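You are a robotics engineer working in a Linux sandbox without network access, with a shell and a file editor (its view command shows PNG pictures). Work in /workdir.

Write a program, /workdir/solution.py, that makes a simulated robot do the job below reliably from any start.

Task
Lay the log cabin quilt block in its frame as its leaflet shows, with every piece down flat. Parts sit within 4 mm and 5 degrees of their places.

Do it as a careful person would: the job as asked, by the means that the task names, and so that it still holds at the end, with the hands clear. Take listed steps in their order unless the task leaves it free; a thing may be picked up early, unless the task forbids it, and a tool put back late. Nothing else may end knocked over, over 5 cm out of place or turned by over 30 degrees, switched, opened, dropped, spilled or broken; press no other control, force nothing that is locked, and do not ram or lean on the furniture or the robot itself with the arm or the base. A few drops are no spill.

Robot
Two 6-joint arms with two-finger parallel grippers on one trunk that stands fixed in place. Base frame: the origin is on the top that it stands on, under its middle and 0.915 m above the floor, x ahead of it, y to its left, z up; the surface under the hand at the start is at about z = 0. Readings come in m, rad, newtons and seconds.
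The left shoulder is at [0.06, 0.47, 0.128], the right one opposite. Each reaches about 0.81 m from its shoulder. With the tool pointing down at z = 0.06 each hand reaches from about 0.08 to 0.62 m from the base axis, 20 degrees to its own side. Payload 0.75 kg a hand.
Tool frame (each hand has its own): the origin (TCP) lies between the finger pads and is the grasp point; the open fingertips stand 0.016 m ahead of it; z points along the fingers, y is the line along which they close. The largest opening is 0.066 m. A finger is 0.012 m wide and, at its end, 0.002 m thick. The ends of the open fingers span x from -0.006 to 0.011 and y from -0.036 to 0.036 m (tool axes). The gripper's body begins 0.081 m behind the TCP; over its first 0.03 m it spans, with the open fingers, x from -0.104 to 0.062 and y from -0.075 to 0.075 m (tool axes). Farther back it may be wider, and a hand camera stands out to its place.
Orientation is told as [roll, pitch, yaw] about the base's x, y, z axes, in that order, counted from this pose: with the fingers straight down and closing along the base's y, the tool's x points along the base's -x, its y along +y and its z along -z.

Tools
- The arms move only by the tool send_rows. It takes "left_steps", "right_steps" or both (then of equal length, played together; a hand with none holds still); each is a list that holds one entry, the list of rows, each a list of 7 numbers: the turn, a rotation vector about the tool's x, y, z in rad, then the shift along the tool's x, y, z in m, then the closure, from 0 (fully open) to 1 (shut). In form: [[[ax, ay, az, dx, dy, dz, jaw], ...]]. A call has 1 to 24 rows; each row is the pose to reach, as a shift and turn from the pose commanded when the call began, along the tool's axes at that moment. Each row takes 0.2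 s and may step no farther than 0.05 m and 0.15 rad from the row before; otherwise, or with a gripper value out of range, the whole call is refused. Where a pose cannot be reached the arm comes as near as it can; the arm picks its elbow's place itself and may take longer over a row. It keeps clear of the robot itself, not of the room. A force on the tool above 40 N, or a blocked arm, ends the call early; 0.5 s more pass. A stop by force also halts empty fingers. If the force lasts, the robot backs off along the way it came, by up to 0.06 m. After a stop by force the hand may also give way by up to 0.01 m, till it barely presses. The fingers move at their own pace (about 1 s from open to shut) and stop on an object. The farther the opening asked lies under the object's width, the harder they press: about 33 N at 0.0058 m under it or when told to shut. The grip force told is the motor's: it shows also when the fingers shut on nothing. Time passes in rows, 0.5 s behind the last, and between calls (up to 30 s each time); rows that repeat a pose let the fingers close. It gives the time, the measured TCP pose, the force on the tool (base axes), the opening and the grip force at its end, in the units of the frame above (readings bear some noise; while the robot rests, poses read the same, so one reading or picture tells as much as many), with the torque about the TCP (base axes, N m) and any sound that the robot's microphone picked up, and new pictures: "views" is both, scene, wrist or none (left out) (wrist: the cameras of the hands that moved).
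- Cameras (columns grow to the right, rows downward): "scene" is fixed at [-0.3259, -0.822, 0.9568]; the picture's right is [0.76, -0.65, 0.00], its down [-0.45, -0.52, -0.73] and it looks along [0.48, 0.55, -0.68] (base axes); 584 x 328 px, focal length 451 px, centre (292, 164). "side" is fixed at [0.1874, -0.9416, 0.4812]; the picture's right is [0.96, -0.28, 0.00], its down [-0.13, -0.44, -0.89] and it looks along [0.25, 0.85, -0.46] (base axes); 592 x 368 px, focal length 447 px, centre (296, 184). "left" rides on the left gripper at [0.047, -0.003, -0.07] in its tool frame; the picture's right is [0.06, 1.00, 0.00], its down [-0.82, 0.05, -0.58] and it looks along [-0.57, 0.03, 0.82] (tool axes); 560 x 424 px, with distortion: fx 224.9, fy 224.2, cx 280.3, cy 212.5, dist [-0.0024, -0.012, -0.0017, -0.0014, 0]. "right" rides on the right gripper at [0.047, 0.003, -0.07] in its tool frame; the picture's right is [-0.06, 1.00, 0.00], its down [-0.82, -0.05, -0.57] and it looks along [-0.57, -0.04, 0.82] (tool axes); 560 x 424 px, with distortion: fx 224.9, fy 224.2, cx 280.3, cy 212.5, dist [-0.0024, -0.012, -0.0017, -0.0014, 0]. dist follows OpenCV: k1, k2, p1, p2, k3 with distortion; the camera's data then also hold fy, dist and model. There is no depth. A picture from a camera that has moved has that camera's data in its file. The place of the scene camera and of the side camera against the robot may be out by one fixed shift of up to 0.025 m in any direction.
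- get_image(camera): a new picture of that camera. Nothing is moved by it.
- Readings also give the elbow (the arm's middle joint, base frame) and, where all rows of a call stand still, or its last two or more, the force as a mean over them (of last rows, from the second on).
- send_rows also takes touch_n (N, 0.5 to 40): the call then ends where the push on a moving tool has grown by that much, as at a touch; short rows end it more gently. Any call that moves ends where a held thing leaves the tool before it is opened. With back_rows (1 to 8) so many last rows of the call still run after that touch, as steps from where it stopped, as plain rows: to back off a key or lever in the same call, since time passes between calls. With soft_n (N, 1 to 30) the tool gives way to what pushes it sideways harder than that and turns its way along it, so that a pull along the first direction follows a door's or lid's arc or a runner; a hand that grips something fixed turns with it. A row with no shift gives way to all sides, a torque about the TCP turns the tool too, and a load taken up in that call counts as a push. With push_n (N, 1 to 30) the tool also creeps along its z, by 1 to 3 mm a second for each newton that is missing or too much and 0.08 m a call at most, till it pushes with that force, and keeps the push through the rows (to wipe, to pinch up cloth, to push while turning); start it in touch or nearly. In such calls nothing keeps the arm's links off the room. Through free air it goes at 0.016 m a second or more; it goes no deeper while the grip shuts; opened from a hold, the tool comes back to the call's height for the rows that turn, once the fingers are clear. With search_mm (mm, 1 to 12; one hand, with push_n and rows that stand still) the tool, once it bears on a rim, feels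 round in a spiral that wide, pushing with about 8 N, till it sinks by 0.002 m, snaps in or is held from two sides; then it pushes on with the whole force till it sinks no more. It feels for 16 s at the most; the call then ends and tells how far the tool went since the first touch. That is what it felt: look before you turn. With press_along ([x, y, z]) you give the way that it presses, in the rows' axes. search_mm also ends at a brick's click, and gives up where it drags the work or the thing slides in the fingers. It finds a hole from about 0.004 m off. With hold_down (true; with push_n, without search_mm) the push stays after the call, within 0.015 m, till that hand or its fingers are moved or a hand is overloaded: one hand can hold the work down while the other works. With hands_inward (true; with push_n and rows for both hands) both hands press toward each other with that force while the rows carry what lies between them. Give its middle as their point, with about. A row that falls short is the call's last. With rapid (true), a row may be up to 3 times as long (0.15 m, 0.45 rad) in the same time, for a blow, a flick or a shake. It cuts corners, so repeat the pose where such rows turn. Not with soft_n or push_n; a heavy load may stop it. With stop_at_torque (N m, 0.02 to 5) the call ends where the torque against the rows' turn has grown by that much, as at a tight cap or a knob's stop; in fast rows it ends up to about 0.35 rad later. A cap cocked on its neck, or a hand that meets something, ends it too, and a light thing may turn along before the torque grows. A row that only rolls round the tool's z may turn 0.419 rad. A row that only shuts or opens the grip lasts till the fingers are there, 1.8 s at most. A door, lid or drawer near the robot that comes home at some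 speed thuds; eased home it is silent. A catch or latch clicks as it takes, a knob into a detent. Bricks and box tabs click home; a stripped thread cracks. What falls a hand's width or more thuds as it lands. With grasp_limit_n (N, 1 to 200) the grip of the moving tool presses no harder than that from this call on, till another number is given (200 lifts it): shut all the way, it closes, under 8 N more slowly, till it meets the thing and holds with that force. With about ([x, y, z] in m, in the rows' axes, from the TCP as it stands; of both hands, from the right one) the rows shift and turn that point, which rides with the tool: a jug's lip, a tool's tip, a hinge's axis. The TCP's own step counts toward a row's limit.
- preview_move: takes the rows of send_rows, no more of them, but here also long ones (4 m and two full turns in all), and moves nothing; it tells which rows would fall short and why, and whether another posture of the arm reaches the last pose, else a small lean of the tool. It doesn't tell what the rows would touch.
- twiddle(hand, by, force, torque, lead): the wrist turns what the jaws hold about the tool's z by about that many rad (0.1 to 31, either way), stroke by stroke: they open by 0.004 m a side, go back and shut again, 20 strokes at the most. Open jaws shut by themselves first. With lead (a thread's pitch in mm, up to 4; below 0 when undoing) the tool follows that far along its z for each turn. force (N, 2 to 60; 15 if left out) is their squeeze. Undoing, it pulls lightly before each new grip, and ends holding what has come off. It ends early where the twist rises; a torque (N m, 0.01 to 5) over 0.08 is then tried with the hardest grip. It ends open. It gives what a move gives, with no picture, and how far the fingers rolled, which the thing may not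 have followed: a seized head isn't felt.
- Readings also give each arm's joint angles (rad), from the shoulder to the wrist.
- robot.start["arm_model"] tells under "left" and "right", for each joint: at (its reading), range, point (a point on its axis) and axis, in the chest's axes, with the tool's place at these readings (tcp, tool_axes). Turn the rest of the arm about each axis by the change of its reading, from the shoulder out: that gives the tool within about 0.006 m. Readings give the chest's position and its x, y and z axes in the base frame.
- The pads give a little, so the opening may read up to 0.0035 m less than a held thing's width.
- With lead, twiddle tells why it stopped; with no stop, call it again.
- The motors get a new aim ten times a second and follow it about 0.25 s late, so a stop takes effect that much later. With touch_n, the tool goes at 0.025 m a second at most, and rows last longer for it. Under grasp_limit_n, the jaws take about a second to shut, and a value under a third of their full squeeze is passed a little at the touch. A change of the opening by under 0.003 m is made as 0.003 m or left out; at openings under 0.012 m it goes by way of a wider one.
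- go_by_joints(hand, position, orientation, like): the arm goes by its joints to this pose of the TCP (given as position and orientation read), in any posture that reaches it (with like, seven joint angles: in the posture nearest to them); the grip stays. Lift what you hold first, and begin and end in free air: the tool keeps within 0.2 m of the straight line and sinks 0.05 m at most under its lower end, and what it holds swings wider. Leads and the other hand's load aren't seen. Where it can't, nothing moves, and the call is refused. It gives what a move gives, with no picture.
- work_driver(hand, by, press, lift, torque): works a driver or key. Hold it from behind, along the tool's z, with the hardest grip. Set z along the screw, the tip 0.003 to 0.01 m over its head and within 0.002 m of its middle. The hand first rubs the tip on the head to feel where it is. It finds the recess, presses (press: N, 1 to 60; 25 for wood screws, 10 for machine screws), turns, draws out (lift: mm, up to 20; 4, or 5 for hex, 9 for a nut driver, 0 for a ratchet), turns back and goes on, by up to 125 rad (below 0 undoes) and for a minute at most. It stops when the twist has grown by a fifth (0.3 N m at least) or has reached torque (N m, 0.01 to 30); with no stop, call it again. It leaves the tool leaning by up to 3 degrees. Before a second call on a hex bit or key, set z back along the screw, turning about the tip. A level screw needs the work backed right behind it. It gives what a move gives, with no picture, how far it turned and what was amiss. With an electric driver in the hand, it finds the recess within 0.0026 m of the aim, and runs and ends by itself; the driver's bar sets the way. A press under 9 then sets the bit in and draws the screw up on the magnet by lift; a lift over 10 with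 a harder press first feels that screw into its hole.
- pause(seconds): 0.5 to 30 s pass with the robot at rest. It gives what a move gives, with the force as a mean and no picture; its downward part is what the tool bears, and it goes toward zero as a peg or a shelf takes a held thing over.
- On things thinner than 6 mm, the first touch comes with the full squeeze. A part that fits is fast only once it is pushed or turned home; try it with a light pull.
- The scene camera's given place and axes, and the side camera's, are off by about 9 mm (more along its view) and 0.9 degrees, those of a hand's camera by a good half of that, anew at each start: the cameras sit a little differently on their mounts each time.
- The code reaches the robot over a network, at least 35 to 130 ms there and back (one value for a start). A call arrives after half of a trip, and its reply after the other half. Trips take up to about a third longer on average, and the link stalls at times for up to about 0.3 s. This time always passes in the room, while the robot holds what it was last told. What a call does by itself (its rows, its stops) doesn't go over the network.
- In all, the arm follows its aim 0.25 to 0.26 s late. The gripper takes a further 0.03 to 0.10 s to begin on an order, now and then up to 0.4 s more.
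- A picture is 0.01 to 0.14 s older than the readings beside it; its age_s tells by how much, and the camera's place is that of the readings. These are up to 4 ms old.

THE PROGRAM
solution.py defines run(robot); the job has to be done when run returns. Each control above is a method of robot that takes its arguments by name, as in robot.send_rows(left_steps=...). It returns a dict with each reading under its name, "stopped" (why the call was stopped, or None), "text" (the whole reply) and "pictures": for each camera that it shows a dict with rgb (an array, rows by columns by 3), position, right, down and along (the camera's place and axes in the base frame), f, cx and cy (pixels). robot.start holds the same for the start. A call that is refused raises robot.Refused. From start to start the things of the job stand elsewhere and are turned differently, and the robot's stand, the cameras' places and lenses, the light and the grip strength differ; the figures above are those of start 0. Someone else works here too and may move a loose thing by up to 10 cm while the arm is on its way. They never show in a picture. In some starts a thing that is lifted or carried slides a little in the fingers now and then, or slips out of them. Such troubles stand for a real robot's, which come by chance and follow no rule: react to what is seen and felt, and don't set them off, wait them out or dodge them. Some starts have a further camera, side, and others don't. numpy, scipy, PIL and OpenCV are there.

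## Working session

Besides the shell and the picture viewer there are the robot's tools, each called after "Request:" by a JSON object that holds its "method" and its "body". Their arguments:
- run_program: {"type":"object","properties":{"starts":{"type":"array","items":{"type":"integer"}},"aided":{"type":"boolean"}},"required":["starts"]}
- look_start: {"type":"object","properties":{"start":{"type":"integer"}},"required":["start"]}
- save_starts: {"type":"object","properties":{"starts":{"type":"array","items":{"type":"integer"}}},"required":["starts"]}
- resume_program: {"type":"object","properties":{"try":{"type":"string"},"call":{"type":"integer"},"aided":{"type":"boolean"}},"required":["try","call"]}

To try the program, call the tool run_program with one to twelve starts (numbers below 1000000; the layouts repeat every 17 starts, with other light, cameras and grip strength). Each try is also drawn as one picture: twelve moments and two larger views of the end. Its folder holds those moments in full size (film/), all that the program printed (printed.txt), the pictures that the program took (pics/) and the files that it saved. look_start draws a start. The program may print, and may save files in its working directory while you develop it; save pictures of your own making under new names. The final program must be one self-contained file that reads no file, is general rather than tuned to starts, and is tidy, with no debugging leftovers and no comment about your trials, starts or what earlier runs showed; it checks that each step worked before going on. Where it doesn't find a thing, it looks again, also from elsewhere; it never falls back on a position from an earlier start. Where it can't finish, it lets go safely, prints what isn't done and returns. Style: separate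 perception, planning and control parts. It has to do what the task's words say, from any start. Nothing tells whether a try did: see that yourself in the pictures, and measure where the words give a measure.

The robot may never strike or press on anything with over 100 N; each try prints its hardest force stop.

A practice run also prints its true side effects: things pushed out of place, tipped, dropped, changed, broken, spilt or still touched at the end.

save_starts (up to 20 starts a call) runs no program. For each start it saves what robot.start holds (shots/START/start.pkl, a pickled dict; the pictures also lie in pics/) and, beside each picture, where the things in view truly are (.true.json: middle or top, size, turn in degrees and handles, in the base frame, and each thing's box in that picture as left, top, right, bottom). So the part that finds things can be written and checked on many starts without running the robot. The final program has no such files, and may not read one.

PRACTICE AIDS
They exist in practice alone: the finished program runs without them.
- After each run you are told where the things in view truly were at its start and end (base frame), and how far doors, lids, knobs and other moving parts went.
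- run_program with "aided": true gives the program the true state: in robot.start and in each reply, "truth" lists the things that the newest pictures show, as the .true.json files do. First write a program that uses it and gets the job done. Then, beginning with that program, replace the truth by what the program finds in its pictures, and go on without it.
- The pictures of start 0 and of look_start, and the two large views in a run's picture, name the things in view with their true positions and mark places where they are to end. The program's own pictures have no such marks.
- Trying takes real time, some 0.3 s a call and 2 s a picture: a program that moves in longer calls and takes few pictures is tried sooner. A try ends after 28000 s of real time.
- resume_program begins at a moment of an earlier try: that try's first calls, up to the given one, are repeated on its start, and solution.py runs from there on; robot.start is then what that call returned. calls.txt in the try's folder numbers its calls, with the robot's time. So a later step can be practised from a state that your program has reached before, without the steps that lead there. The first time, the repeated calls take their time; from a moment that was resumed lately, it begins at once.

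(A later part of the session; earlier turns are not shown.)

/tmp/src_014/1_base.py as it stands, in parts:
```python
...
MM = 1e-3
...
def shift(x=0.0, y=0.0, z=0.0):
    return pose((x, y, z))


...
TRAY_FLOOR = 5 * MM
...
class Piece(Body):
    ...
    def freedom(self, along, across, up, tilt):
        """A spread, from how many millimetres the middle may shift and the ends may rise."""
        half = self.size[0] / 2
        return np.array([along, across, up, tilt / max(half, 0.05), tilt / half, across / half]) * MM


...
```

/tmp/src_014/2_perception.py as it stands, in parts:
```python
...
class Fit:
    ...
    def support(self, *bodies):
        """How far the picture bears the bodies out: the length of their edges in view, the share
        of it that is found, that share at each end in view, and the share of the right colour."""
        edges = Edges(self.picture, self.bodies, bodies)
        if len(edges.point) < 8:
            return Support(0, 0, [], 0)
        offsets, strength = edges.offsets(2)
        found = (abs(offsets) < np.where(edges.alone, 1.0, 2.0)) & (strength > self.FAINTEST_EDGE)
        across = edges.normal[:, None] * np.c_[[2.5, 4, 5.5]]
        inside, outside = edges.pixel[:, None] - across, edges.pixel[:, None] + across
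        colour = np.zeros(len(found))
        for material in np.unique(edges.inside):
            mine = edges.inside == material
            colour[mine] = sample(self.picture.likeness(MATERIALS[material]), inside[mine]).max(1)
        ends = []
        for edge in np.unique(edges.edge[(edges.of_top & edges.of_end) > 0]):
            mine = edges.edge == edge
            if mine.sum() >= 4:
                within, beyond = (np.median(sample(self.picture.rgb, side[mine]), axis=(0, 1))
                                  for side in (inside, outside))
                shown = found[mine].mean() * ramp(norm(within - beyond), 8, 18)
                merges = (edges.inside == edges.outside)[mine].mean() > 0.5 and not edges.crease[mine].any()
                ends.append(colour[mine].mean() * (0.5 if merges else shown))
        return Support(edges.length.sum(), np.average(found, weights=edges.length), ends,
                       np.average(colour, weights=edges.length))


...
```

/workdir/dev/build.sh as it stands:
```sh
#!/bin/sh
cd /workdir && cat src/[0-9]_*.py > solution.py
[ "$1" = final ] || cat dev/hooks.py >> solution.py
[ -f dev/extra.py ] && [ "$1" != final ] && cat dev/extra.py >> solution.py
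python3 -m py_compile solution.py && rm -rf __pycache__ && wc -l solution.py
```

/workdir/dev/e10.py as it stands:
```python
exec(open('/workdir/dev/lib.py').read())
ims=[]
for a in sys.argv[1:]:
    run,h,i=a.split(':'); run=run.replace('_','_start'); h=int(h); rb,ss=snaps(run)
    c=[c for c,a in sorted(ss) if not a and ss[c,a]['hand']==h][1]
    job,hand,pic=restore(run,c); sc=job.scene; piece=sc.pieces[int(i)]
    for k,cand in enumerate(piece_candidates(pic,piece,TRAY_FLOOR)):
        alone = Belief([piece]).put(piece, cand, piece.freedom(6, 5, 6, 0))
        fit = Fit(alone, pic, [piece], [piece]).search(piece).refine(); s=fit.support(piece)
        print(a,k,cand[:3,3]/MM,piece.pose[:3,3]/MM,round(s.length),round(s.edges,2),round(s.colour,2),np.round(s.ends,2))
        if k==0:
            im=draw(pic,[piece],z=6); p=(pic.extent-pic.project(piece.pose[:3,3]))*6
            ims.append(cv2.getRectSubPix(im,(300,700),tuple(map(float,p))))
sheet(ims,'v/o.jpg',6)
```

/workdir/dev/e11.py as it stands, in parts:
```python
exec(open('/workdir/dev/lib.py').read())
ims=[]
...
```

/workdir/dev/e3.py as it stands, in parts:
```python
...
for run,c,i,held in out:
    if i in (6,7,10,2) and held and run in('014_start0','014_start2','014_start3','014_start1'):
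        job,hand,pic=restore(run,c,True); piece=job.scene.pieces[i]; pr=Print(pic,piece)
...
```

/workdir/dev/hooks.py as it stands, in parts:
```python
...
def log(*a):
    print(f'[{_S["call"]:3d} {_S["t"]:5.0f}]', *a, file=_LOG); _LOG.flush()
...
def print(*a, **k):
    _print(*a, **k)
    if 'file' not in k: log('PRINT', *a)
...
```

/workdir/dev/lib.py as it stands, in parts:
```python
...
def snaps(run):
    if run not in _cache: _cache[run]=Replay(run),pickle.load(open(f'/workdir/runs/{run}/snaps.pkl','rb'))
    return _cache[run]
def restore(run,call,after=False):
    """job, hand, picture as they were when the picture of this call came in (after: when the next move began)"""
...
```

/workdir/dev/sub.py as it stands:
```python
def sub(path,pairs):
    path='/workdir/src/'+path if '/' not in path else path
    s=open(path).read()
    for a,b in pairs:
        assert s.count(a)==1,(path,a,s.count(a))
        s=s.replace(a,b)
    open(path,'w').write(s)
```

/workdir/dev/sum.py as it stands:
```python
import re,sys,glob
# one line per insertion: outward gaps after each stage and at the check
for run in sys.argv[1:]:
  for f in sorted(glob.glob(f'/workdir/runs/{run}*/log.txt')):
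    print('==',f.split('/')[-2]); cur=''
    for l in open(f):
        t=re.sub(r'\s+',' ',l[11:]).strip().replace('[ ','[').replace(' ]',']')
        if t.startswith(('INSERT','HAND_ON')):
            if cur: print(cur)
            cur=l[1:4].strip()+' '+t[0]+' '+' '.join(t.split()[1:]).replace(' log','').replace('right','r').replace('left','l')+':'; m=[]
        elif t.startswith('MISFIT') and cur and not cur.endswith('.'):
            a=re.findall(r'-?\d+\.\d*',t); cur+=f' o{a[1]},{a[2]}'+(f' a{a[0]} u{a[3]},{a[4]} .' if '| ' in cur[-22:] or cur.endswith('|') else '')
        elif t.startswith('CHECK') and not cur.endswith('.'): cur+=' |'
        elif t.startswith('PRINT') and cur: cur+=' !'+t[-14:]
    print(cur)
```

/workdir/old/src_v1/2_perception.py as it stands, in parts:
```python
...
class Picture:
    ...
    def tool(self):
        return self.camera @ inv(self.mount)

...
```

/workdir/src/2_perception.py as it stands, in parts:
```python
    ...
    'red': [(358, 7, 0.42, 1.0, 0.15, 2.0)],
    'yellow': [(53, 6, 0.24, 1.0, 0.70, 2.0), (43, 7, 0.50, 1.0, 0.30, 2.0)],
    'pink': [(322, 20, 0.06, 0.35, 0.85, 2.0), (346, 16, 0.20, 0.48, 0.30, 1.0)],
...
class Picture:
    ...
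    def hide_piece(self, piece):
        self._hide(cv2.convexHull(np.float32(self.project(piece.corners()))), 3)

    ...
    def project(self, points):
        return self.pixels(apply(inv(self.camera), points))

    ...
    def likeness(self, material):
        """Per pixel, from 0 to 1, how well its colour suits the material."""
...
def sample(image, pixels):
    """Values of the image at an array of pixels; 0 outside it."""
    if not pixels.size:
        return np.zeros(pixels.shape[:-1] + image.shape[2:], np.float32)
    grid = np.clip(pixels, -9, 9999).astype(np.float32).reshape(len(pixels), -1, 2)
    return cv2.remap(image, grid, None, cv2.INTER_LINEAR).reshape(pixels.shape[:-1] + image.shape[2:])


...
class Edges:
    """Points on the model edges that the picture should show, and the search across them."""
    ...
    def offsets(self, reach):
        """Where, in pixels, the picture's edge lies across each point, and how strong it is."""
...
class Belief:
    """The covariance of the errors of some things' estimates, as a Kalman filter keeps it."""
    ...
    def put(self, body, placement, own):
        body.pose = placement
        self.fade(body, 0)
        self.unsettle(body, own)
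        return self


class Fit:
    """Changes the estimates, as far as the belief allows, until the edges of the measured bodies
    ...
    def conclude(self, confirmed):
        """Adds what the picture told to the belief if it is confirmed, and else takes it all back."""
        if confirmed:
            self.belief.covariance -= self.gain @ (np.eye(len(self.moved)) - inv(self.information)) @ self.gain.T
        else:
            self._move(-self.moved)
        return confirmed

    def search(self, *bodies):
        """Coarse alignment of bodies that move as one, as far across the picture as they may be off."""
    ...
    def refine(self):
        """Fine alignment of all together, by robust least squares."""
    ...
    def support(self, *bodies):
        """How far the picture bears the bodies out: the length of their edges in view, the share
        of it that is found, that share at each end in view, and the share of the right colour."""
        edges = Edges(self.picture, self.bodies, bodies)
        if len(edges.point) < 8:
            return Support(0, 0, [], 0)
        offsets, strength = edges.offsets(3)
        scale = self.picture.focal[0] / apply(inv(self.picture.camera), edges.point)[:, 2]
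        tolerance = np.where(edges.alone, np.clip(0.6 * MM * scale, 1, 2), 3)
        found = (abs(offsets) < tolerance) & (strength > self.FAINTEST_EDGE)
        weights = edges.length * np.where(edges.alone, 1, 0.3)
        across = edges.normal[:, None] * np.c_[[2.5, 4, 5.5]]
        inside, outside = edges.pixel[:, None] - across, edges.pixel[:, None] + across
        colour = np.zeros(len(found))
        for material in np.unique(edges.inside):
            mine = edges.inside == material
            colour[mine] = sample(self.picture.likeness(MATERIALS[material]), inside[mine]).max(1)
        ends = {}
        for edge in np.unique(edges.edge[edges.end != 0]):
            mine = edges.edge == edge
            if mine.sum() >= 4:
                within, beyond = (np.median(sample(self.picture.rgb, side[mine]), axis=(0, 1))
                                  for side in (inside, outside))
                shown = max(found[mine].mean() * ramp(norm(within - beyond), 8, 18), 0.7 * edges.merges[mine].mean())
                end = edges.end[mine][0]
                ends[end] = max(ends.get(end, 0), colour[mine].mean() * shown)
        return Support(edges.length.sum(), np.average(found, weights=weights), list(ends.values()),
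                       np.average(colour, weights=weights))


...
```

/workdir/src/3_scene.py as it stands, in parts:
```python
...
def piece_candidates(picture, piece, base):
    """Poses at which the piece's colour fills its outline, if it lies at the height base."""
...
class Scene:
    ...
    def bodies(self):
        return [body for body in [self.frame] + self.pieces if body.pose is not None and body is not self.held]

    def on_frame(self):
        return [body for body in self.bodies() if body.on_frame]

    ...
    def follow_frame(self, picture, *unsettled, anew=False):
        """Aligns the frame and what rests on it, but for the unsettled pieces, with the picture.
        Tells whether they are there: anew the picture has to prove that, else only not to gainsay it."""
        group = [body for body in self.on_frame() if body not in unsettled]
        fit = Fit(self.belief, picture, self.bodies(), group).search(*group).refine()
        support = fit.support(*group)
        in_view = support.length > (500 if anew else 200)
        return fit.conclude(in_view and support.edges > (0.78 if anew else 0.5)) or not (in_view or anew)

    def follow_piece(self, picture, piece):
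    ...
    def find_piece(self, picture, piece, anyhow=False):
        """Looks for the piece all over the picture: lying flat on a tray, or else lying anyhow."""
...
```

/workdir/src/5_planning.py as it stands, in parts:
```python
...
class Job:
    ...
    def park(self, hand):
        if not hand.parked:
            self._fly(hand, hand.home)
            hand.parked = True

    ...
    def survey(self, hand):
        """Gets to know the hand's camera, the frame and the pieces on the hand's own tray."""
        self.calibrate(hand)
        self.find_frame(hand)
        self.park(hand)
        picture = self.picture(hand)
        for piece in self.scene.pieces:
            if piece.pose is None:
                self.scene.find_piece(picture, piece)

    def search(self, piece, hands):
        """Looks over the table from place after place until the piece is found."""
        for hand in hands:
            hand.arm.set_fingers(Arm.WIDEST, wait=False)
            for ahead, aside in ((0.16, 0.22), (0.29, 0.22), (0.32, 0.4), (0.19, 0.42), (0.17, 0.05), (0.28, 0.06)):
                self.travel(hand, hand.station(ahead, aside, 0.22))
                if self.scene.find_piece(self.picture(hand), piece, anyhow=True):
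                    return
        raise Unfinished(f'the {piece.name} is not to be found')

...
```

View /workdir/v/o.jpg

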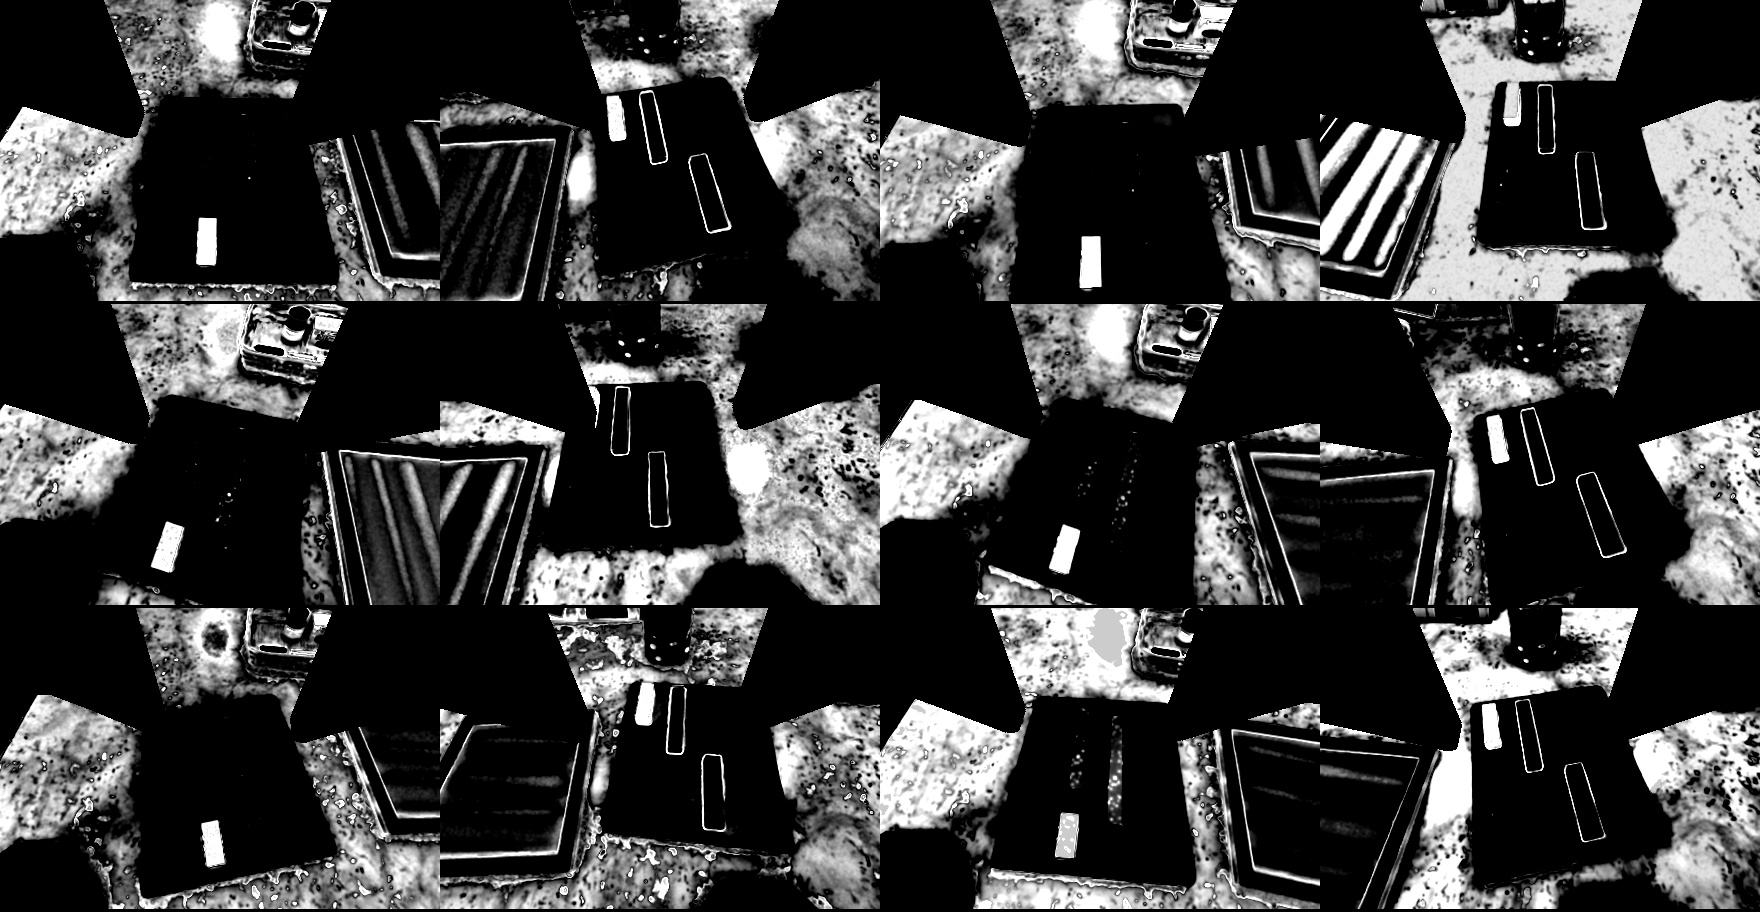

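```bash
cd /workdir && sed -i 's/        if k==0:/        if k==0:\n            print("   hsv",sample(pic._hsv,pic.project(piece.pose[:3,3][None])),sample(pic.rgb,pic.project(piece.pose[:3,3][None])))/' dev/e10.py && OMP_NUM_THREADS=1 python3 dev/e10.py 014_1:1:6 014_1:1:7 014_1:1:10 014_3:1:10 014_4:1:4 014_3:1:4
```

```text
014_1:1:10 0 [ 414.79  -335.796   20.5  ] [ 415.398 -331.813   20.488] 158 0.89 0.9 [0. 1.]
   hsv [[239.833   0.01    1.058]] [[255.    254.385 254.99 ]]
014_1:1:10 1 [ 777.79  -422.796   20.5  ] [ 780.069 -421.457   24.336] 72 0.39 0.87 [0.   0.98]
014_1:1:10 2 [ 777.79  -395.796   20.5  ] [ 780.101 -396.118   24.331] 97 0.33 0.86 [0.   0.99]
014_3:1:10 0 [ 422.606 -354.081   20.5  ] [ 427.366 -354.171   22.148] 155 0.87 1.0 [0.08 1.  ]
   hsv [[86.821  0.03   1.111]] [[243.383 241.383 230.383]]
014_3:1:10 1 [ 458.606 -360.081   20.5  ] [ 456.732 -358.426   21.311] 145 0.65 0.97 [0.6  0.62]
014_3:1:10 2 [ 305.606 -579.081   20.5  ] [ 308.442 -577.544   19.219] 190 0.38 0.76 [0.22 0.22]
014_4:1:4 0 [ 379.29  -481.649   16.5  ] [ 378.766 -482.924   16.281] 262 0.92 0.99 [0. 1.]
   hsv [[261.104   0.439   0.851]] [[132.955 104.841 195.219]]
014_4:1:4 1 [ 250.29  -316.649   16.5  ] [ 247.317 -317.519   14.71 ] 387 0.82 0.76 [1. 0.]
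014_4:1:4 2 [ 268.29  -313.649   16.5  ] [ 271.073 -313.449    9.855] 352 0.84 0.84 [0. 1.]
014_3:1:4 0 [ 299.606 -333.081   16.5  ] [ 311.642 -335.534   17.305] 338 0.81 0.81 [0. 1.]
   hsv [[270.631   0.185   1.024]] [[223.294 200.183 233.417]]
014_3:1:4 1 [ 314.606 -336.081   16.5  ] [ 314.613 -335.201   12.657] 332 0.79 0.81 [0. 1.]
014_3:1:4 2 [ 368.606 -525.081   16.5  ] [ 368.799 -526.056   15.455] 191 0.92 0.98 [1.]
```

```bash
cd /workdir && cat > dev/e12.py <<'E'
exec(open('/workdir/dev/lib.py').read())
job,hand,pic=restore('014_start1',11)
for p in ((.39,-.37,.028),(.26,-.45,.028)):
    px=pic.project(np.array([p]))[0]; 
    for d in range(-12,13,4): print(sample(pic._hsv,px[None]+(d,0)),sample(pic.rgb,px[None]+(d,0)))
job,hand,pic=restore('014_start4',11); piece=job.scene.pieces[4]
cand=piece_candidates(pic,piece,TRAY_FLOOR)[0]
alone = Belief([piece]).put(piece, cand, piece.freedom(6, 5, 6, 0))
fit = Fit(alone, pic, [piece], [piece]).search(piece).refine(); e=Edges(pic,[piece],[piece]); o,s=e.offsets(3)
for k in np.unique(e.edge[e.end!=0]):
    m=e.edge==k; ac=e.normal[m,None]*np.c_[[2.5,4,5.5]]
    print(k,e.end[m][0],e.of_top[m][0],e.alone[m],o[m],s[m].round(),np.median(sample(pic.rgb,e.pixel[m,None]-ac),(0,1)),np.median(sample(pic.rgb,e.pixel[m,None]+ac),(0,1)),sample(pic.likeness('purple'),e.pixel[m,None]-ac).max(1))
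E
OMP_NUM_THREADS=1 python3 dev/e12.py
```

```text
[[59.57   0.333  1.039]] [[251.045 249.051 163.727]]
[[60.135  0.325  1.046]] [[254.815 255.    169.753]]
[[65.695  0.139  0.805]] [[188.381 189.6   162.972]]
[[155.149   0.051   0.723]] [[166.494 175.582 169.772]]
[[152.422   0.051   0.699]] [[161.994 169.932 164.994]]
[[138.985   0.043   0.614]] [[143.784 149.725 144.603]]
[[67.37   0.061  0.514]] [[118.4   119.179 111.02 ]]
[[199.629   0.07    0.641]] [[146.795 153.521 156.532]]
[[186.564   0.061   0.601]] [[137.263 145.55  145.934]]
[[59.113  0.269  0.878]] [[219.358 217.211 156.667]]
[[60.053  0.345  1.047]] [[254.962 254.611 165.151]]
[[60.558  0.319  1.047]] [[253.763 254.095 171.715]]
[[60.278  0.319  1.047]] [[254.485 254.251 171.375]]
[[55.232  0.387  1.018]] [[254.705 246.607 155.178]]
3 1 1 [ True  True  True  True  True  True  True  True] [2.281 2.452 2.476 2.48  2.477 2.296 2.241 2.35 ] [235. 232. 243. 237. 211. 185. 177. 188.] [129.16  101.726 195.782] [214.037 217.414 225.208] [1. 1. 1. 1. 1. 1. 1. 1.]
4 -1 1 [False False  True  True  True  True  True  True] [ 0.03  -0.031  0.036  0.05   0.023  0.045 -0.004 -0.29 ] [132. 150. 155. 157. 154. 146. 148. 166.] [132.651 105.223 198.017] [ 95.713  98.568 109.282] [0.993 1.    1.    1.    1.    1.    1.    1.   ]
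5 -1 0 [ True  True  True  True  True  True False False] [-0.001  0.061  0.024  0.019  0.051  0.093  0.182  0.21 ] [103.  96.  95.  95.  96. 105. 113. 103.] [ 96.318  79.869 125.94 ] [127.717 136.527 144.426] [1. 1. 1. 1. 1. 1. 1. 1.]
```

```bash
cd /workdir && python3 - <<'E'
exec(open('/workdir/dev/sub.py').read())
sub('2_perception.py',[
("edges.offsets(3)\n        scale","edges.offsets(2)\n        scale"),
("np.clip(0.6 * MM * scale, 1, 2), 3)","np.clip(0.6 * MM * scale, 1, 2), 2.5)"),
("(53, 6, 0.24, 1.0, 0.70, 2.0)","(55, 8, 0.22, 1.0, 0.70, 2.0)"),
])
E
cat > dev/e13.py <<'E'
exec(open('/workdir/dev/lib.py').read())
import re
# frame-follow shares at true and displaced poses
rng=np.random.default_rng(0); rows=[]
for run in sys.argv[2:]:
    rb,ss=snaps(run); log=open(f'runs/{run}/log.txt').read()
    calls=sorted({int(c) for c in re.findall(r'\[ *(\d+) +\d+\]   follow frame',log)})
    for n,c in enumerate(calls[2:]):
        job,hand,pic=restore(run,c); sc=job.scene
        if sc.frame.pose is None: continue
        if sc.held: sc.held.pose=pic.tool@ss.get((c,True),ss[c,False])['grip']; pic.hide_piece(sc.held)
        group=[b for b in sc.on_frame() if b is sc.frame or b.laid]; P={b:b.pose for b in group}; ref=None
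        for d in (0,35)[:1+(n%2)]:
            a=rng.uniform(0,7); M=shift(d*MM*np.cos(a),d*MM*np.sin(a))
            for b in group: b.pose=M@P[b]
            fit=Fit(sc.belief,pic,sc.bodies(),group).search(*group).refine(); s=fit.support(*group)
            rows.append((run,c,d,sc.held is not None,s.length,s.edges,norm(fit.moved))); fit.conclude(False)
pickle.dump(rows,open(sys.argv[1],'wb'))
E
export OMP_NUM_THREADS=1; python3 dev/e13.py /tmp/a.pkl 014_start0 014_start1 014_start3 & python3 dev/e13.py /tmp/b.pkl 014_start2 014_start4 014_start10; wait
python3 - <<'E'
import pickle,numpy as np
R=pickle.load(open('/tmp/a.pkl','rb'))+pickle.load(open('/tmp/b.pkl','rb'))
for d in (0,35):
  for h in (False,True):
    x=np.array([r[4:] for r in R if r[2]==d and r[3]==h and r[4]>200]); print(d,h,len(x),np.percentile(x[:,1],[0,1,5,20,50,80,95]).round(2),np.percentile(x[:,2],[50,95,100]).round(1))
print([(r[0][9:],r[1],round(r[4]),round(r[5],2)) for r in R if r[2]==0 and (r[5]<.62 or r[4]<250)])
E
```

```text
0 False 96 [0.74 0.8  0.83 0.89 0.94 0.97 0.98] [1.1 2.6 3.9]
0 True 283 [0.62 0.65 0.72 0.81 0.91 0.96 0.97] [0.7 1.7 2.8]
35 False 47 [0.07 0.08 0.13 0.2  0.27 0.47 0.62] [1.2 4.2 5.7]
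35 True 140 [0.02 0.04 0.09 0.14 0.24 0.4  0.7 ] [1.3 4.  5.4]
[('0', 31, 220, np.float64(0.99)), ('0', 33, 221, np.float64(0.92)), ('0', 35, 216, np.float64(0.97)), ('0', 49, 175, np.float64(0.95)), ('0', 87, 83, np.float64(0.24)), ('0', 93, 154, np.float64(0.95)), ('0', 107, 223, np.float64(0.92)), ('0', 109, 219, np.float64(0.92)), ('0', 111, 212, np.float64(0.94)), ('0', 126, 165, np.float64(0.88)), ('0', 132, 188, np.float64(0.77)), ('1', 30, 225, np.float64(0.95)), ('1', 32, 226, np.float64(0.93)), ('1', 34, 230, np.float64(0.9)), ('1', 48, 214, np.float64(0.73)), ('3', 31, 227, np.float64(0.95)), ('3', 35, 226, np.float64(0.95)), ('3', 49, 213, np.float64(0.97)), ('3', 83, 205, np.float64(0.96)), ('3', 98, 196, np.float64(0.97)), ('3', 100, 216, np.float64(0.95)), ('3', 102, 214, np.float64(0.92)), ('3', 131, 241, np.float64(0.94)), ('2', 30, 222, np.float64(0.97)), ('2', 32, 216, np.float64(0.94)), ('2', 34, 218, np.float64(0.96)), ('2', 49, 214, np.float64(0.97)), ('2', 53, 220, np.float64(0.96)), ('2', 68, 208, np.float64(0.97)), ('2', 101, 210, np.float64(0.95)), ('2', 115, 199, np.float64(0.96)), ('2', 117, 216, np.float64(0.97)), ('2', 119, 219, np.float64(0.95)), ('2', 134, 237, np.float64(0.94)), ('4', 30, 234, np.float64(0.9)), ('4', 32, 222, np.float64(0.96)), ('4', 34, 229, np.float64(0.91)), ('4', 52, 212, np.float64(0.94)), ('4', 66, 145, np.float64(0.78)), ('4', 72, 154, np.float64(0.94)), ('4', 86, 197, np.float64(0.96)), ('4', 90, 216, np.float64(0.94)), ('4', 105, 185, np.float64(0.76)), ('4', 111, 94, np.float64(0.7)), ('4', 117, 215, np.float64(0.84)), ('4', 211, 743, np.float64(0.62)), ('10', 40, 231, np.float64(0.93)), ('10', 42, 225, np.float64(0.93)), ('10', 44, 226, np.float64(0.93)), ('10', 58, 195, np.float64(0.94)), ('10', 62, 205, np.float64(0.95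)), ('10', 76, 201, np.float64(0.83)), ('10', 92, 203, np.float64(0.96)), ('10', 95, 204, np.float64(0.95)), ('10', 97, 222, np.float64(0.93)), ('10', 99, 216, np.float64(0.92)), ('10', 116, 188, np.float64(0.89))]
```

```bash
cd /workdir && python3 - <<'E'
exec(open('/workdir/dev/sub.py').read())
sub('3_scene.py',[
("""        in_view = support.length > (500 if anew else 200)
        return fit.conclude(in_view and support.edges > (0.78 if anew else 0.5)) or not (in_view or anew)
""","""        length, share = (500, 0.75) if anew else (120, 0.5)
        return fit.conclude(support.length > length and support.edges > share) or (support.length < 180 and not anew)
"""),
])
sub('5_planning.py',[
("""        self.park(hand)
        picture = self.picture(hand)
        for piece in self.scene.pieces:
            if piece.pose is None:
                self.scene.find_piece(picture, piece)

    def search(self, piece, hands):
""","""        self.park(hand)
        self.find_missing(self.picture(hand))

    def find_missing(self, picture):
        for piece in self.scene.pieces:
            if piece.pose is None:
                self.scene.find_piece(picture, piece)

    def search(self, piece, hands):
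"""),
("""                if self.scene.find_piece(self.picture(hand), piece, anyhow=True):
                    return
""","""                picture = self.picture(hand)
                self.find_missing(picture)
                if piece.pose is not None or self.scene.find_piece(picture, piece, anyhow=True):
                    return
"""),
])
E
dev/build.sh
```

```text
1757 solution.py
```

Request:
{"method": "run_program", "body": {"starts": [1,3,6,7,8,9]}}

```text
start 1: the program ran to its end; ended at 701 s after 393 calls; force stops 0; side effects: none; picture: runs/015_start1/film.png
truly, at the start (base frame, m): quilt block frame middle [0.287, -0.096, 0.012], turned -9.0 degrees; long blue log middle [0.243, 0.298, 0.013], turned 1.0 degrees; short blue log middle [0.236, 0.118, 0.013], turned 1.0 degrees; long pink log middle [0.256, 0.178, 0.013], turned 1.0 degrees; short pink log middle [0.285, 0.239, 0.013], turned 1.0 degrees; long purple log middle [0.374, -0.503, 0.017], turned -1.0 degrees; short purple log middle [0.282, -0.322, 0.017], turned -1.0 degrees; long yellow log middle [0.387, -0.384, 0.017], turned -1.0 degrees; short yellow log middle [0.266, -0.441, 0.017], turned -1.0 degrees; long green log middle [0.398, -0.444, 0.021], turned -1.0 degrees; short green log middle [0.256, -0.381, 0.021], turned -1.0 degrees; long cream log middle [0.413, -0.324, 0.021], turned -1.0 degrees; short cream log middle [0.153, 0.236, 0.021], turned 1.0 degrees; red hearth square middle [0.241, -0.501, 0.025], turned -1.0 degrees; sugar packet middle [0.52, 0.031, 0.01], turned -98.0 degrees; cocoa packet middle [0.511, -0.034, 0.01], turned -98.0 degrees
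truly, at the end (base frame, m): quilt block frame middle [0.287, -0.095, 0.012], turned -9.0 degrees; long blue log middle [0.301, -0.008, 0.024], turned -9.0 degrees; short blue log middle [0.198, -0.093, 0.024], turned 81.0 degrees; long pink log middle [0.285, -0.184, 0.024], turned -9.0 degrees; short pink log middle [0.374, -0.11, 0.024], turned 81.0 degrees; long purple log middle [0.297, -0.032, 0.028], turned -9.0 degrees; short purple log middle [0.222, -0.098, 0.028], turned 81.0 degrees; long yellow log middle [0.288, -0.16, 0.028], turned -9.0 degrees; short yellow log middle [0.35, -0.105, 0.028], turned 81.0 degrees; long green log middle [0.293, -0.057, 0.032], turned -9.0 degrees; short green log middle [0.246, -0.102, 0.032], turned 81.0 degrees; long cream log middle [0.293, -0.136, 0.032], turned -9.0 degrees; short cream log middle [0.326, -0.1, 0.032], turned 81.0 degrees; red hearth square middle [0.287, -0.096, 0.036], turned -9.0 degrees; long log tray middle [0.245, 0.205, 0.007], turned -89.0 degrees; short log tray middle [0.333, -0.416, 0.007], turned -91.0 degrees
Mishap: the long purple log is not where it was.
Mishap: the long cream log is not where it was.
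The quilt block is laid.

start 3: the program ran to its end; ended at 604 s after 330 calls; force stops 0; side effects: none; picture: runs/015_start3/film.png
truly, at the start (base frame, m): quilt block frame middle [0.291, -0.122, 0.012], turned -89.0 degrees; long blue log middle [0.243, 0.31, 0.013], turned 10.0 degrees; short blue log middle [0.262, 0.131, 0.013], turned 10.0 degrees; long pink log middle [0.274, 0.194, 0.013], turned 10.0 degrees; short pink log middle [0.293, 0.258, 0.013], turned 10.0 degrees; long purple log middle [0.371, -0.507, 0.017], turned -6.0 degrees; short purple log middle [0.295, -0.318, 0.017], turned -6.0 degrees; long yellow log middle [0.394, -0.389, 0.017], turned -6.0 degrees; short yellow log middle [0.269, -0.436, 0.017], turned -6.0 degrees; long green log middle [0.401, -0.45, 0.021], turned -6.0 degrees; short green log middle [0.264, -0.375, 0.021], turned -6.0 degrees; long cream log middle [0.425, -0.332, 0.021], turned -6.0 degrees; short cream log middle [0.163, 0.235, 0.021], turned 10.0 degrees; red hearth square middle [0.239, -0.493, 0.025], turned -6.0 degrees; cocoa packet middle [0.511, -0.034, 0.01], turned -98.0 degrees; long log tray middle [0.259, 0.218, 0.007], turned -80.0 degrees
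truly, at the end (base frame, m): quilt block frame middle [0.291, -0.12, 0.012], turned -89.0 degrees; long blue log middle [0.29, -0.031, 0.024], turned 1.0 degrees; short blue log middle [0.203, -0.134, 0.024], turned 91.0 degrees; long pink log middle [0.304, -0.208, 0.024], turned 1.0 degrees; short pink log middle [0.379, -0.118, 0.024], turned 91.0 degrees; long purple log middle [0.291, -0.056, 0.028], turned 1.0 degrees; short purple log middle [0.227, -0.133, 0.028], turned 91.0 degrees; long yellow log middle [0.304, -0.183, 0.028], turned 1.0 degrees; short yellow log middle [0.354, -0.119, 0.028], turned 91.0 degrees; long green log middle [0.291, -0.08, 0.032], turned 1.0 degrees; short green log middle [0.252, -0.132, 0.032], turned 91.0 degrees; long cream log middle [0.425, -0.332, 0.021], turned -6.0 degrees; short cream log middle [0.163, 0.235, 0.021], turned 10.0 degrees; red hearth square middle [0.239, -0.493, 0.025], turned -6.0 degrees; long log tray middle [0.259, 0.218, 0.007], turned -80.0 degrees; short log tray middle [0.338, -0.416, 0.007], turned -96.0 degrees
truly, parts that move: first island drawer slides from 0 (shut) to 400 (open) mm: 0 at the start, 0 to 0 on the way, 0 at the end; second island drawer slides from 0 (shut) to 400 (open) mm: 0 at the start, 0 to 0 on the way, 0 at the end
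Mishap: the long blue log is not where it was.
Mishap: the long green log is not where it was.
Mishap: the long cream log is not where it was.
Mishap: the long cream log is not where it was.
Mishap: the long cream log is not where it was.
Mishap: the long cream log is not where it was.
Mishap: the long cream log is not where it was.
Not done, as the long cream log is not where it was.  Not laid: long cream log, short cream log, red hearth square.

start 6: the program ran to its end; ended at 772 s after 462 calls; force stops 0; side effects: none; picture: runs/015_start6/film.png
truly, at the start (base frame, m): quilt block frame middle [0.262, -0.09, 0.012], turned 10.0 degrees; long blue log middle [0.275, 0.294, 0.013], turned 1.0 degrees; short blue log middle [0.266, 0.114, 0.013], turned 1.0 degrees; long pink log middle [0.287, 0.174, 0.013], turned 1.0 degrees; short pink log middle [0.316, 0.234, 0.013], turned 1.0 degrees; long purple log middle [0.405, -0.491, 0.017], turned 10.0 degrees; short purple log middle [0.278, -0.331, 0.017], turned 10.0 degrees; long yellow log middle [0.393, -0.372, 0.017], turned 10.0 degrees; short yellow log middle [0.287, -0.452, 0.017], turned 10.0 degrees; long green log middle [0.417, -0.428, 0.021], turned 10.0 degrees; short green log middle [0.264, -0.395, 0.021], turned 10.0 degrees; long cream log middle [0.407, -0.308, 0.021], turned 10.0 degrees; short cream log middle [0.184, 0.232, 0.021], turned 1.0 degrees; red hearth square middle [0.274, -0.515, 0.025], turned 10.0 degrees; long log tray middle [0.276, 0.201, 0.007], turned -89.0 degrees; short log tray middle [0.347, -0.413, 0.007], turned -80.0 degrees
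truly, at the end (base frame, m): quilt block frame middle [0.262, -0.09, 0.012], turned 10.0 degrees; long blue log middle [0.248, -0.003, 0.024], turned 10.0 degrees; short blue log middle [0.177, -0.117, 0.024], turned 100.0 degrees; long pink log middle [0.289, -0.175, 0.024], turned 10.0 degrees; short pink log middle [0.349, -0.074, 0.024], turned 100.0 degrees; long purple log middle [0.251, -0.027, 0.028], turned 10.0 degrees; short purple log middle [0.202, -0.114, 0.028], turned 100.0 degrees; long yellow log middle [0.285, -0.151, 0.028], turned 10.0 degrees; short yellow log middle [0.325, -0.08, 0.028], turned 100.0 degrees; long green log middle [0.256, -0.052, 0.032], turned 10.0 degrees; short green log middle [0.226, -0.111, 0.032], turned 100.0 degrees; long cream log middle [0.281, -0.127, 0.032], turned 10.0 degrees; short cream log middle [0.301, -0.085, 0.032], turned 100.0 degrees; red hearth square middle [0.262, -0.091, 0.036], turned 10.0 degrees; long log tray middle [0.276, 0.201, 0.007], turned -89.0 degrees; short log tray middle [0.347, -0.413, 0.007], turned -80.0 degrees
truly, parts that move: first island drawer slides from 0 (shut) to 400 (open) mm: 0 at the start, 0 to 0 on the way, 0 at the end; second island drawer slides from 0 (shut) to 400 (open) mm: 0 at the start, 0 to 0 on the way, 0 at the end
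Mishap: the red hearth square does not sit well.
Mishap: the red hearth square does not sit well.
Mishap: the red hearth square does not sit well.
Mishap: the red hearth square does not sit well.
Mishap: the red hearth square does not sit well.
Not done, as the red hearth square does not sit well.  Not laid: red hearth square.

start 7: the program ran to its end; ended at 568 s after 309 calls; force stops 0; side effects: none; picture: runs/015_start7/film.png
truly, at the start (base frame, m): quilt block frame middle [0.246, -0.075, 0.012], turned -92.0 degrees; long blue log middle [0.279, 0.321, 0.013], turned -5.0 degrees; short blue log middle [0.252, 0.142, 0.013], turned -5.0 degrees; long pink log middle [0.279, 0.2, 0.013], turned -5.0 degrees; short pink log middle [0.314, 0.258, 0.013], turned -5.0 degrees; long purple log middle [0.357, -0.482, 0.017], turned -12.0 degrees; short purple log middle [0.3, -0.286, 0.017], turned -12.0 degrees; long yellow log middle [0.391, -0.366, 0.017], turned -12.0 degrees; short yellow log middle [0.263, -0.401, 0.017], turned -12.0 degrees; long green log middle [0.392, -0.428, 0.021], turned -12.0 degrees; short green log middle [0.263, -0.34, 0.021], turned -12.0 degrees; long cream log middle [0.428, -0.313, 0.021], turned -12.0 degrees; short cream log middle [0.182, 0.268, 0.021], turned -5.0 degrees; red hearth square middle [0.227, -0.455, 0.025], turned -12.0 degrees; sugar packet middle [0.52, 0.031, 0.01], turned -98.0 degrees; cocoa packet middle [0.511, -0.034, 0.01], turned -98.0 degrees
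truly, at the end (base frame, m): quilt block frame middle [0.246, -0.075, 0.012], turned -92.0 degrees; long blue log middle [0.248, 0.013, 0.024], turned -2.0 degrees; short blue log middle [0.157, -0.084, 0.024], turned -92.0 degrees; long pink log middle [0.255, -0.164, 0.024], turned -2.0 degrees; short pink log middle [0.334, -0.079, 0.024], turned 88.0 degrees; long purple log middle [0.247, -0.012, 0.028], turned -2.0 degrees; short purple log middle [0.182, -0.086, 0.028], turned 88.0 degrees; long yellow log middle [0.254, -0.139, 0.028], turned -2.0 degrees; short yellow log middle [0.309, -0.077, 0.028], turned 88.0 degrees; long green log middle [0.247, -0.036, 0.032], turned -2.0 degrees; short green log middle [0.206, -0.088, 0.032], turned 88.0 degrees; long cream log middle [0.428, -0.313, 0.021], turned -12.0 degrees; short cream log middle [0.182, 0.268, 0.021], turned -3.0 degrees; red hearth square middle [0.227, -0.455, 0.025], turned -12.0 degrees; long log tray middle [0.271, 0.228, 0.007], turned -95.0 degrees; short log tray middle [0.333, -0.388, 0.007], turned -102.0 degrees
truly, parts that move: first island drawer slides from 0 (shut) to 400 (open) mm: 0 at the start, 0 to 0 on the way, 0 at the end
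Mishap: the left arm stopped: stopped in row 7 (left hand): the held thing left the tool; the commanded pose is now the measured one.
Mishap: the long cream log is not where it was.
Mishap: the long cream log is not where it was.
Mishap: the long cream log is not where it was.
Mishap: the long cream log is not where it was.
Mishap: the long cream log is not where it was.
Not done, as the long cream log is not where it was.  Not laid: long cream log, short cream log, red hearth square.

start 8: the program ran to its end; ended at 821 s after 488 calls; force stops 0; side effects: none; picture: runs/015_start8/film.png
truly, at the start (base frame, m): quilt block frame middle [0.24, -0.078, 0.012], turned -94.0 degrees; long blue log middle [0.28, 0.31, 0.013], turned 1.0 degrees; short blue log middle [0.272, 0.129, 0.013], turned 1.0 degrees; long pink log middle [0.293, 0.19, 0.013], turned 1.0 degrees; short pink log middle [0.322, 0.251, 0.013], turned 1.0 degrees; long purple log middle [0.394, -0.46, 0.017], turned 18.0 degrees; short purple log middle [0.247, -0.319, 0.017], turned 18.0 degrees; long yellow log middle [0.366, -0.343, 0.017], turned 18.0 degrees; short yellow log middle [0.272, -0.437, 0.017], turned 18.0 degrees; long green log middle [0.397, -0.396, 0.021], turned 18.0 degrees; short green log middle [0.242, -0.384, 0.021], turned 18.0 degrees; long cream log middle [0.371, -0.278, 0.021], turned 18.0 degrees; short cream log middle [0.19, 0.248, 0.021], turned 1.0 degrees; red hearth square middle [0.268, -0.502, 0.025], turned 18.0 degrees; long log tray middle [0.282, 0.217, 0.007], turned -89.0 degrees; sugar packet middle [0.52, 0.031, 0.01], turned -98.0 degrees
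truly, at the end (base frame, m): quilt block frame middle [0.236, -0.074, 0.012], turned -95.0 degrees; long blue log middle [0.243, 0.014, 0.024], turned -5.0 degrees; short blue log middle [0.147, -0.079, 0.024], turned -95.0 degrees; long pink log middle [0.241, -0.163, 0.024], turned -5.0 degrees; short pink log middle [0.324, -0.082, 0.024], turned 85.0 degrees; long purple log middle [0.241, -0.01, 0.028], turned -5.0 degrees; short purple log middle [0.171, -0.082, 0.028], turned 85.0 degrees; long yellow log middle [0.243, -0.138, 0.028], turned -5.0 degrees; short yellow log middle [0.299, -0.079, 0.028], turned 85.0 degrees; long green log middle [0.239, -0.036, 0.032], turned -5.0 degrees; short green log middle [0.196, -0.083, 0.032], turned 85.0 degrees; long cream log middle [0.246, -0.114, 0.032], turned -5.0 degrees; short cream log middle [0.274, -0.078, 0.032], turned 85.0 degrees; red hearth square middle [0.236, -0.075, 0.036], turned -5.0 degrees; long log tray middle [0.282, 0.217, 0.007], turned -89.0 degrees; short log tray middle [0.326, -0.391, 0.007], turned -72.0 degrees
Mishap: the short blue log does not sit well.
Mishap: the right arm stopped: stopped in row 8 (right hand): the held thing left the tool; the commanded pose is now the measured one.
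Mishap: the red hearth square does not sit well.
Mishap: the red hearth square does not sit well.
Mishap: the red hearth square does not sit well.
Mishap: the red hearth square does not sit well.
Mishap: the red hearth square does not sit well.
Not done, as the red hearth square does not sit well.  Not laid: red hearth square.

start 9: the program ran to its end; ended at 692 s after 384 calls; force stops 0; side effects: none; picture: runs/015_start9/film.png
truly, at the start (base frame, m): quilt block frame middle [0.243, -0.129, 0.012], turned 7.0 degrees; long blue log middle [0.246, 0.292, 0.013], turned 1.0 degrees; short blue log middle [0.237, 0.112, 0.013], turned 1.0 degrees; long pink log middle [0.258, 0.172, 0.013], turned 1.0 degrees; short pink log middle [0.287, 0.233, 0.013], turned 1.0 degrees; long purple log middle [0.356, -0.507, 0.017], turned 3.0 degrees; short purple log middle [0.252, -0.332, 0.017], turned 3.0 degrees; long yellow log middle [0.361, -0.387, 0.017], turned 3.0 degrees; short yellow log middle [0.245, -0.452, 0.017], turned 3.0 degrees; long green log middle [0.377, -0.446, 0.021], turned 3.0 degrees; short green log middle [0.23, -0.393, 0.021], turned 3.0 degrees; long cream log middle [0.383, -0.326, 0.021], turned 3.0 degrees; short cream log middle [0.155, 0.23, 0.021], turned 1.0 degrees; red hearth square middle [0.224, -0.513, 0.025], turned 3.0 degrees; short log tray middle [0.31, -0.422, 0.007], turned -87.0 degrees; long log tray middle [0.248, 0.199, 0.007], turned -89.0 degrees
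truly, at the end (base frame, m): quilt block frame middle [0.243, -0.127, 0.012], turned 8.0 degrees; long blue log middle [0.232, -0.04, 0.024], turned 8.0 degrees; short blue log middle [0.157, -0.15, 0.024], turned 98.0 degrees; long pink log middle [0.267, -0.213, 0.024], turned 8.0 degrees; short pink log middle [0.33, -0.115, 0.024], turned 98.0 degrees; long purple log middle [0.234, -0.064, 0.028], turned 8.0 degrees; short purple log middle [0.181, -0.149, 0.028], turned 98.0 degrees; long yellow log middle [0.262, -0.189, 0.028], turned 8.0 degrees; short yellow log middle [0.306, -0.119, 0.028], turned 98.0 degrees; long green log middle [0.238, -0.088, 0.032], turned 8.0 degrees; short green log middle [0.206, -0.145, 0.032], turned 98.0 degrees; long cream log middle [0.261, -0.164, 0.032], turned 7.0 degrees; short cream log middle [0.281, -0.122, 0.032], turned 97.0 degrees; red hearth square middle [0.242, -0.127, 0.036], turned 6.0 degrees; long log tray middle [0.248, 0.199, 0.007], turned -89.0 degrees; short log tray middle [0.31, -0.422, 0.007], turned -87.0 degrees
truly, parts that move: first island drawer slides from 0 (shut) to 400 (open) mm: 0 at the start, 0 to 0 on the way, 0 at the end; second island drawer slides from 0 (shut) to 400 (open) mm: 0 at the start, 0 to 0 on the way, 0 at the end; third island drawer slides from 0 (shut) to 400 (open) mm: 0 at the start, 0 to 0 on the way, 0 at the end
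The quilt block is laid.
```

```bash
cd /workdir; grep -n "long cream" runs/015_start3/log.txt | cut -c1-200 | head -12; grep -n "long cream" runs/015_start7/log.txt | cut -c1-200 | head -8;  grep -B3 "hearth square does not" runs/015_start6/log.txt | head -4 | cut -c1-200; python3 dev/sum.py 015_start9 015_start8; (export OMP_NUM_THREADS=1; python3 dev/snap.py 015_start3 015_start1 015_start6 > /tmp/a.txt 2>&1 & python3 dev/snap.py 015_start7 015_start8 015_start9 > /tmp/b.txt 2>&1 &) 
```

```text
14:[ 11    16]   find_piece long cream log True (array([ 429.1, -353. ,   19.8]), np.float64(-9.2), np.float64(0.0), np.False_)
428:[305   550] PICK right long cream log
430:[307   556]   follow long cream log False L339 e0.50 c0.48 ends[0.49, 0.26] rel [-0.4 -7.7  0.4 -0.   0.  -4.7] chi 1.7 at [ 430.2 -344.4   19.4] -4.5
431:[307   556]   find_piece long cream log True (array([ 431.6, -330.3,   19.1]), np.float64(-5.7), np.float64(0.0), np.False_)
432:[307   556] PRINT Mishap: the long cream log is not where it was.
433:[307   556] PICK right long cream log
435:[309   559]   follow long cream log True L337 e1.00 c0.97 ends[1.0, 1.0] rel [ 0.  -0.2 -0.1 -0.   0.   0. ] chi 0.1 at [ 431.6 -330.1   19.2] -5.7
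437:[311   561]   follow long cream log False L410 e0.97 c0.98 ends[0.14, 1.0] rel [-0.2 -0.1  0.   0.   0.   0. ] chi 0.4 at [ 431.8 -330.1   19.2] -5.7
438:[311   561]   find_piece long cream log False False
439:[311   561] PRINT Mishap: the long cream log is not where it was.
440:[311   561] SEARCH long cream log
442:[313   566]   find_piece long cream log True (array([ 429.3, -330.3,   21.5]), np.float64(-6.1), np.float64(0.0), np.False_)
15:[ 11    17]   find_piece long cream log True (array([ 424. , -302.5,   20.5]), np.float64(-8.7), np.float64(0.0), np.False_)
382:[280   502] PICK right long cream log
384:[282   508]   follow long cream log True L302 e1.00 c0.97 ends[1.0, 1.0] rel [-12.6   4.6   0.6   0.    0.    3.3] chi 2.6 at [ 435.2 -310.2   19.9] -12.1
386:[284   510]   follow long cream log False L383 e0.97 c0.95 ends[0.01, 0.99] rel [-0.5 -0.2  0.   0.   0.  -0.1] chi 0.8 at [ 435.5 -310.2   19.8] -12.0
387:[284   510]   find_piece long cream log False False
388:[284   510] PRINT Mishap: the long cream log is not where it was.
389:[284   510] SEARCH long cream log
391:[286   516]   find_piece long cream log True (array([ 433.5, -309.4,   21.7]), np.float64(-12.1), np.float64(0.0), np.False_)
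[373   641]   follow frame True L3404 e0.93 c0.97 ends[1.0, 1.0] rel [0.5 0.1 0.2 0.  0.  0.1] chi 0.9 at [257.8 -94.6   0. ] 9.7
[373   641]   print red hearth square [0.99] [ 0.9 -0.5 -1.6  0.1 -0.   0. ]
[373   641]   MISFIT along -0.2 outward [-25.2  24.3] up [-1.6 -1.6]
[373   641] PRINT Mishap: the red hearth square does not sit well.
== 015_start9
26 I l long blue: o-4.6,-4.2 o-0.2,-0.3 | o-0.4,-0.4 a0.8 u-1.3,-0.7 .
57 H l short blue: o-1.,-175.5
71 I r short blue: o-4.5,-4.7 o0.2,-0.2 | o0.,0.1 a1.1 u-1.3,-0.8 .
93 H l long pink: o-181.7,-181.9
108 I r long pink: o-3.3,-2.8 o0.1,0.4 | o0.2,0.1 a-0.8 u-0.3,-1. .
132 H l short pink: o-163.5,-14.
147 I r short pink: o-2.4,-3.1 o0.7,0.
172 I r long purple: o-3.6,-3.5 o-0.2,-0.4 | o-0.3,-0.2 a1.6 u-2.1,-3.3 .
193 I r short purple: o-5.1,-4.9 o-1.,-0.1 o-0.3,-0.
216 I r long yellow: o-4.7,-4.1 o0.2,-0.2 | o0.1,0.2 a0.2 u0.9,1.8 .
239 I r short yellow: o-3.1,-3.1 o0.4,-0.
261 I r long green: o-3.3,-3.5 o-0.8,-0.3 o-0.,-0.4 | o-0.2,-0.4 a0.8 u-1.6,-2.2 .
284 I r short green: o-4.5,-4.7 o-0.8,0.2 o0.3,0.2 | o0.2,-0.1 a-0.9 u-1.2,-1.1 .
308 I r long cream: o-3.6,-3.5 o0.3,0.3 | o0.1,-0. a-1.0 u-0.4,-1. .
330 H l short cream: o-14.4,-63.9
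344 I r short cream: o-3.1,-2.9 o0.4,0.1 | o-0.,-0.2 a-0.9 u-1.,-0.1 .
367 I r red hearth square: o0.2,0.2 o0.1,0.2 | o-0.8,-0. a-0.3 u-1.5,-1.7 . !block is laid.
== 015_start8
26 I l long blue: o-3.7,-3.5 o-1.7,-1.9 o0.,0.1 | o0.1,-0.1 a1.3 u-1.9,-2.6 .
49 I l short blue: o-2.9,-2.6 o-1.5,-2. ! not sit well. ! measured one.
88 I r short blue: o-5.,-3.8 o-0.1,-0.3 | o-0.1,-0.2 a1.0 u-1.6,-1.7 .
112 H l long pink: o-181.2,-180.9
131 I r long pink: o-5.1,-4.2 o-0.,0.5 | o-0.1,0.3 a-1.4 u-1.7,-1.4 .
157 H l short pink: o-162.4,-12.9
173 I r short pink: o-4.3,-4.4 o0.5,-0.1 | o0.3,-0.1 a-0.1 u-1.6,-2. .
199 I r long purple: o-4.,-4.1 o-0.3,0.3 | o-0.3,-0.3 a0.5 u-2.1,-2.7 .
224 I r short purple: o-3.6,-3.4 o-1.,-0.1 o-0.6,-0.1 | o-0.,0.1 a-1.3 u-0.5,-0.5 .
248 I r long yellow: o-3.4,-3.3 o0.2,-0.3 | o-0.3,0.2 a-0.5 u-0.6,-1.5 .
269 I r short yellow: o-2.8,-2.5 o-0.3,0.2 | o-0.1,-0.1 a-0.3 u-0.7,-1. .
290 I r long green: o-3.8,-4.2 o-1.9,-0.1 o-0.3,-0.
314 I r short green: o-3.9,-3.6 o0.1,0.1 | o-0.,-0.1 a0.2 u-1.8,-1.8 .
335 I r long cream: o-3.6,-3.7 o-0.1,0.2 | o-0.1,0. a-0.6 u-0.3,-1.7 .
357 H l short cream: o-14.7,-64.2
372 I r short cream: o-4.,-4.3 o-0.2,0.1 | o-0.1,0. a-1.5 u-2.1,-1.6 .
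394 I r red hearth square: o24.6,-24.9 o-24.9,24.6 | o25.3,-24.2 a2.1 u-1.6,-1.7 . ! not sit well.
416 I r red hearth square: o24.7,-24.7 o-24.3,25.2 | o26.3,-23.2 a1.6 u-1.7,-1.8 . ! not sit well.
436 I r red hearth square: o23.5,-26. ! not sit well.
455 I r red hearth square: o24.1,-25.4 o24.5,-25. ! not sit well.
475 I r red hearth square: o23.3,-26.2 o24.4,-25.1 | o-25.3,24.2 a0.4 u-1.7,-1.6 . ! not sit well. !hearth square.
```

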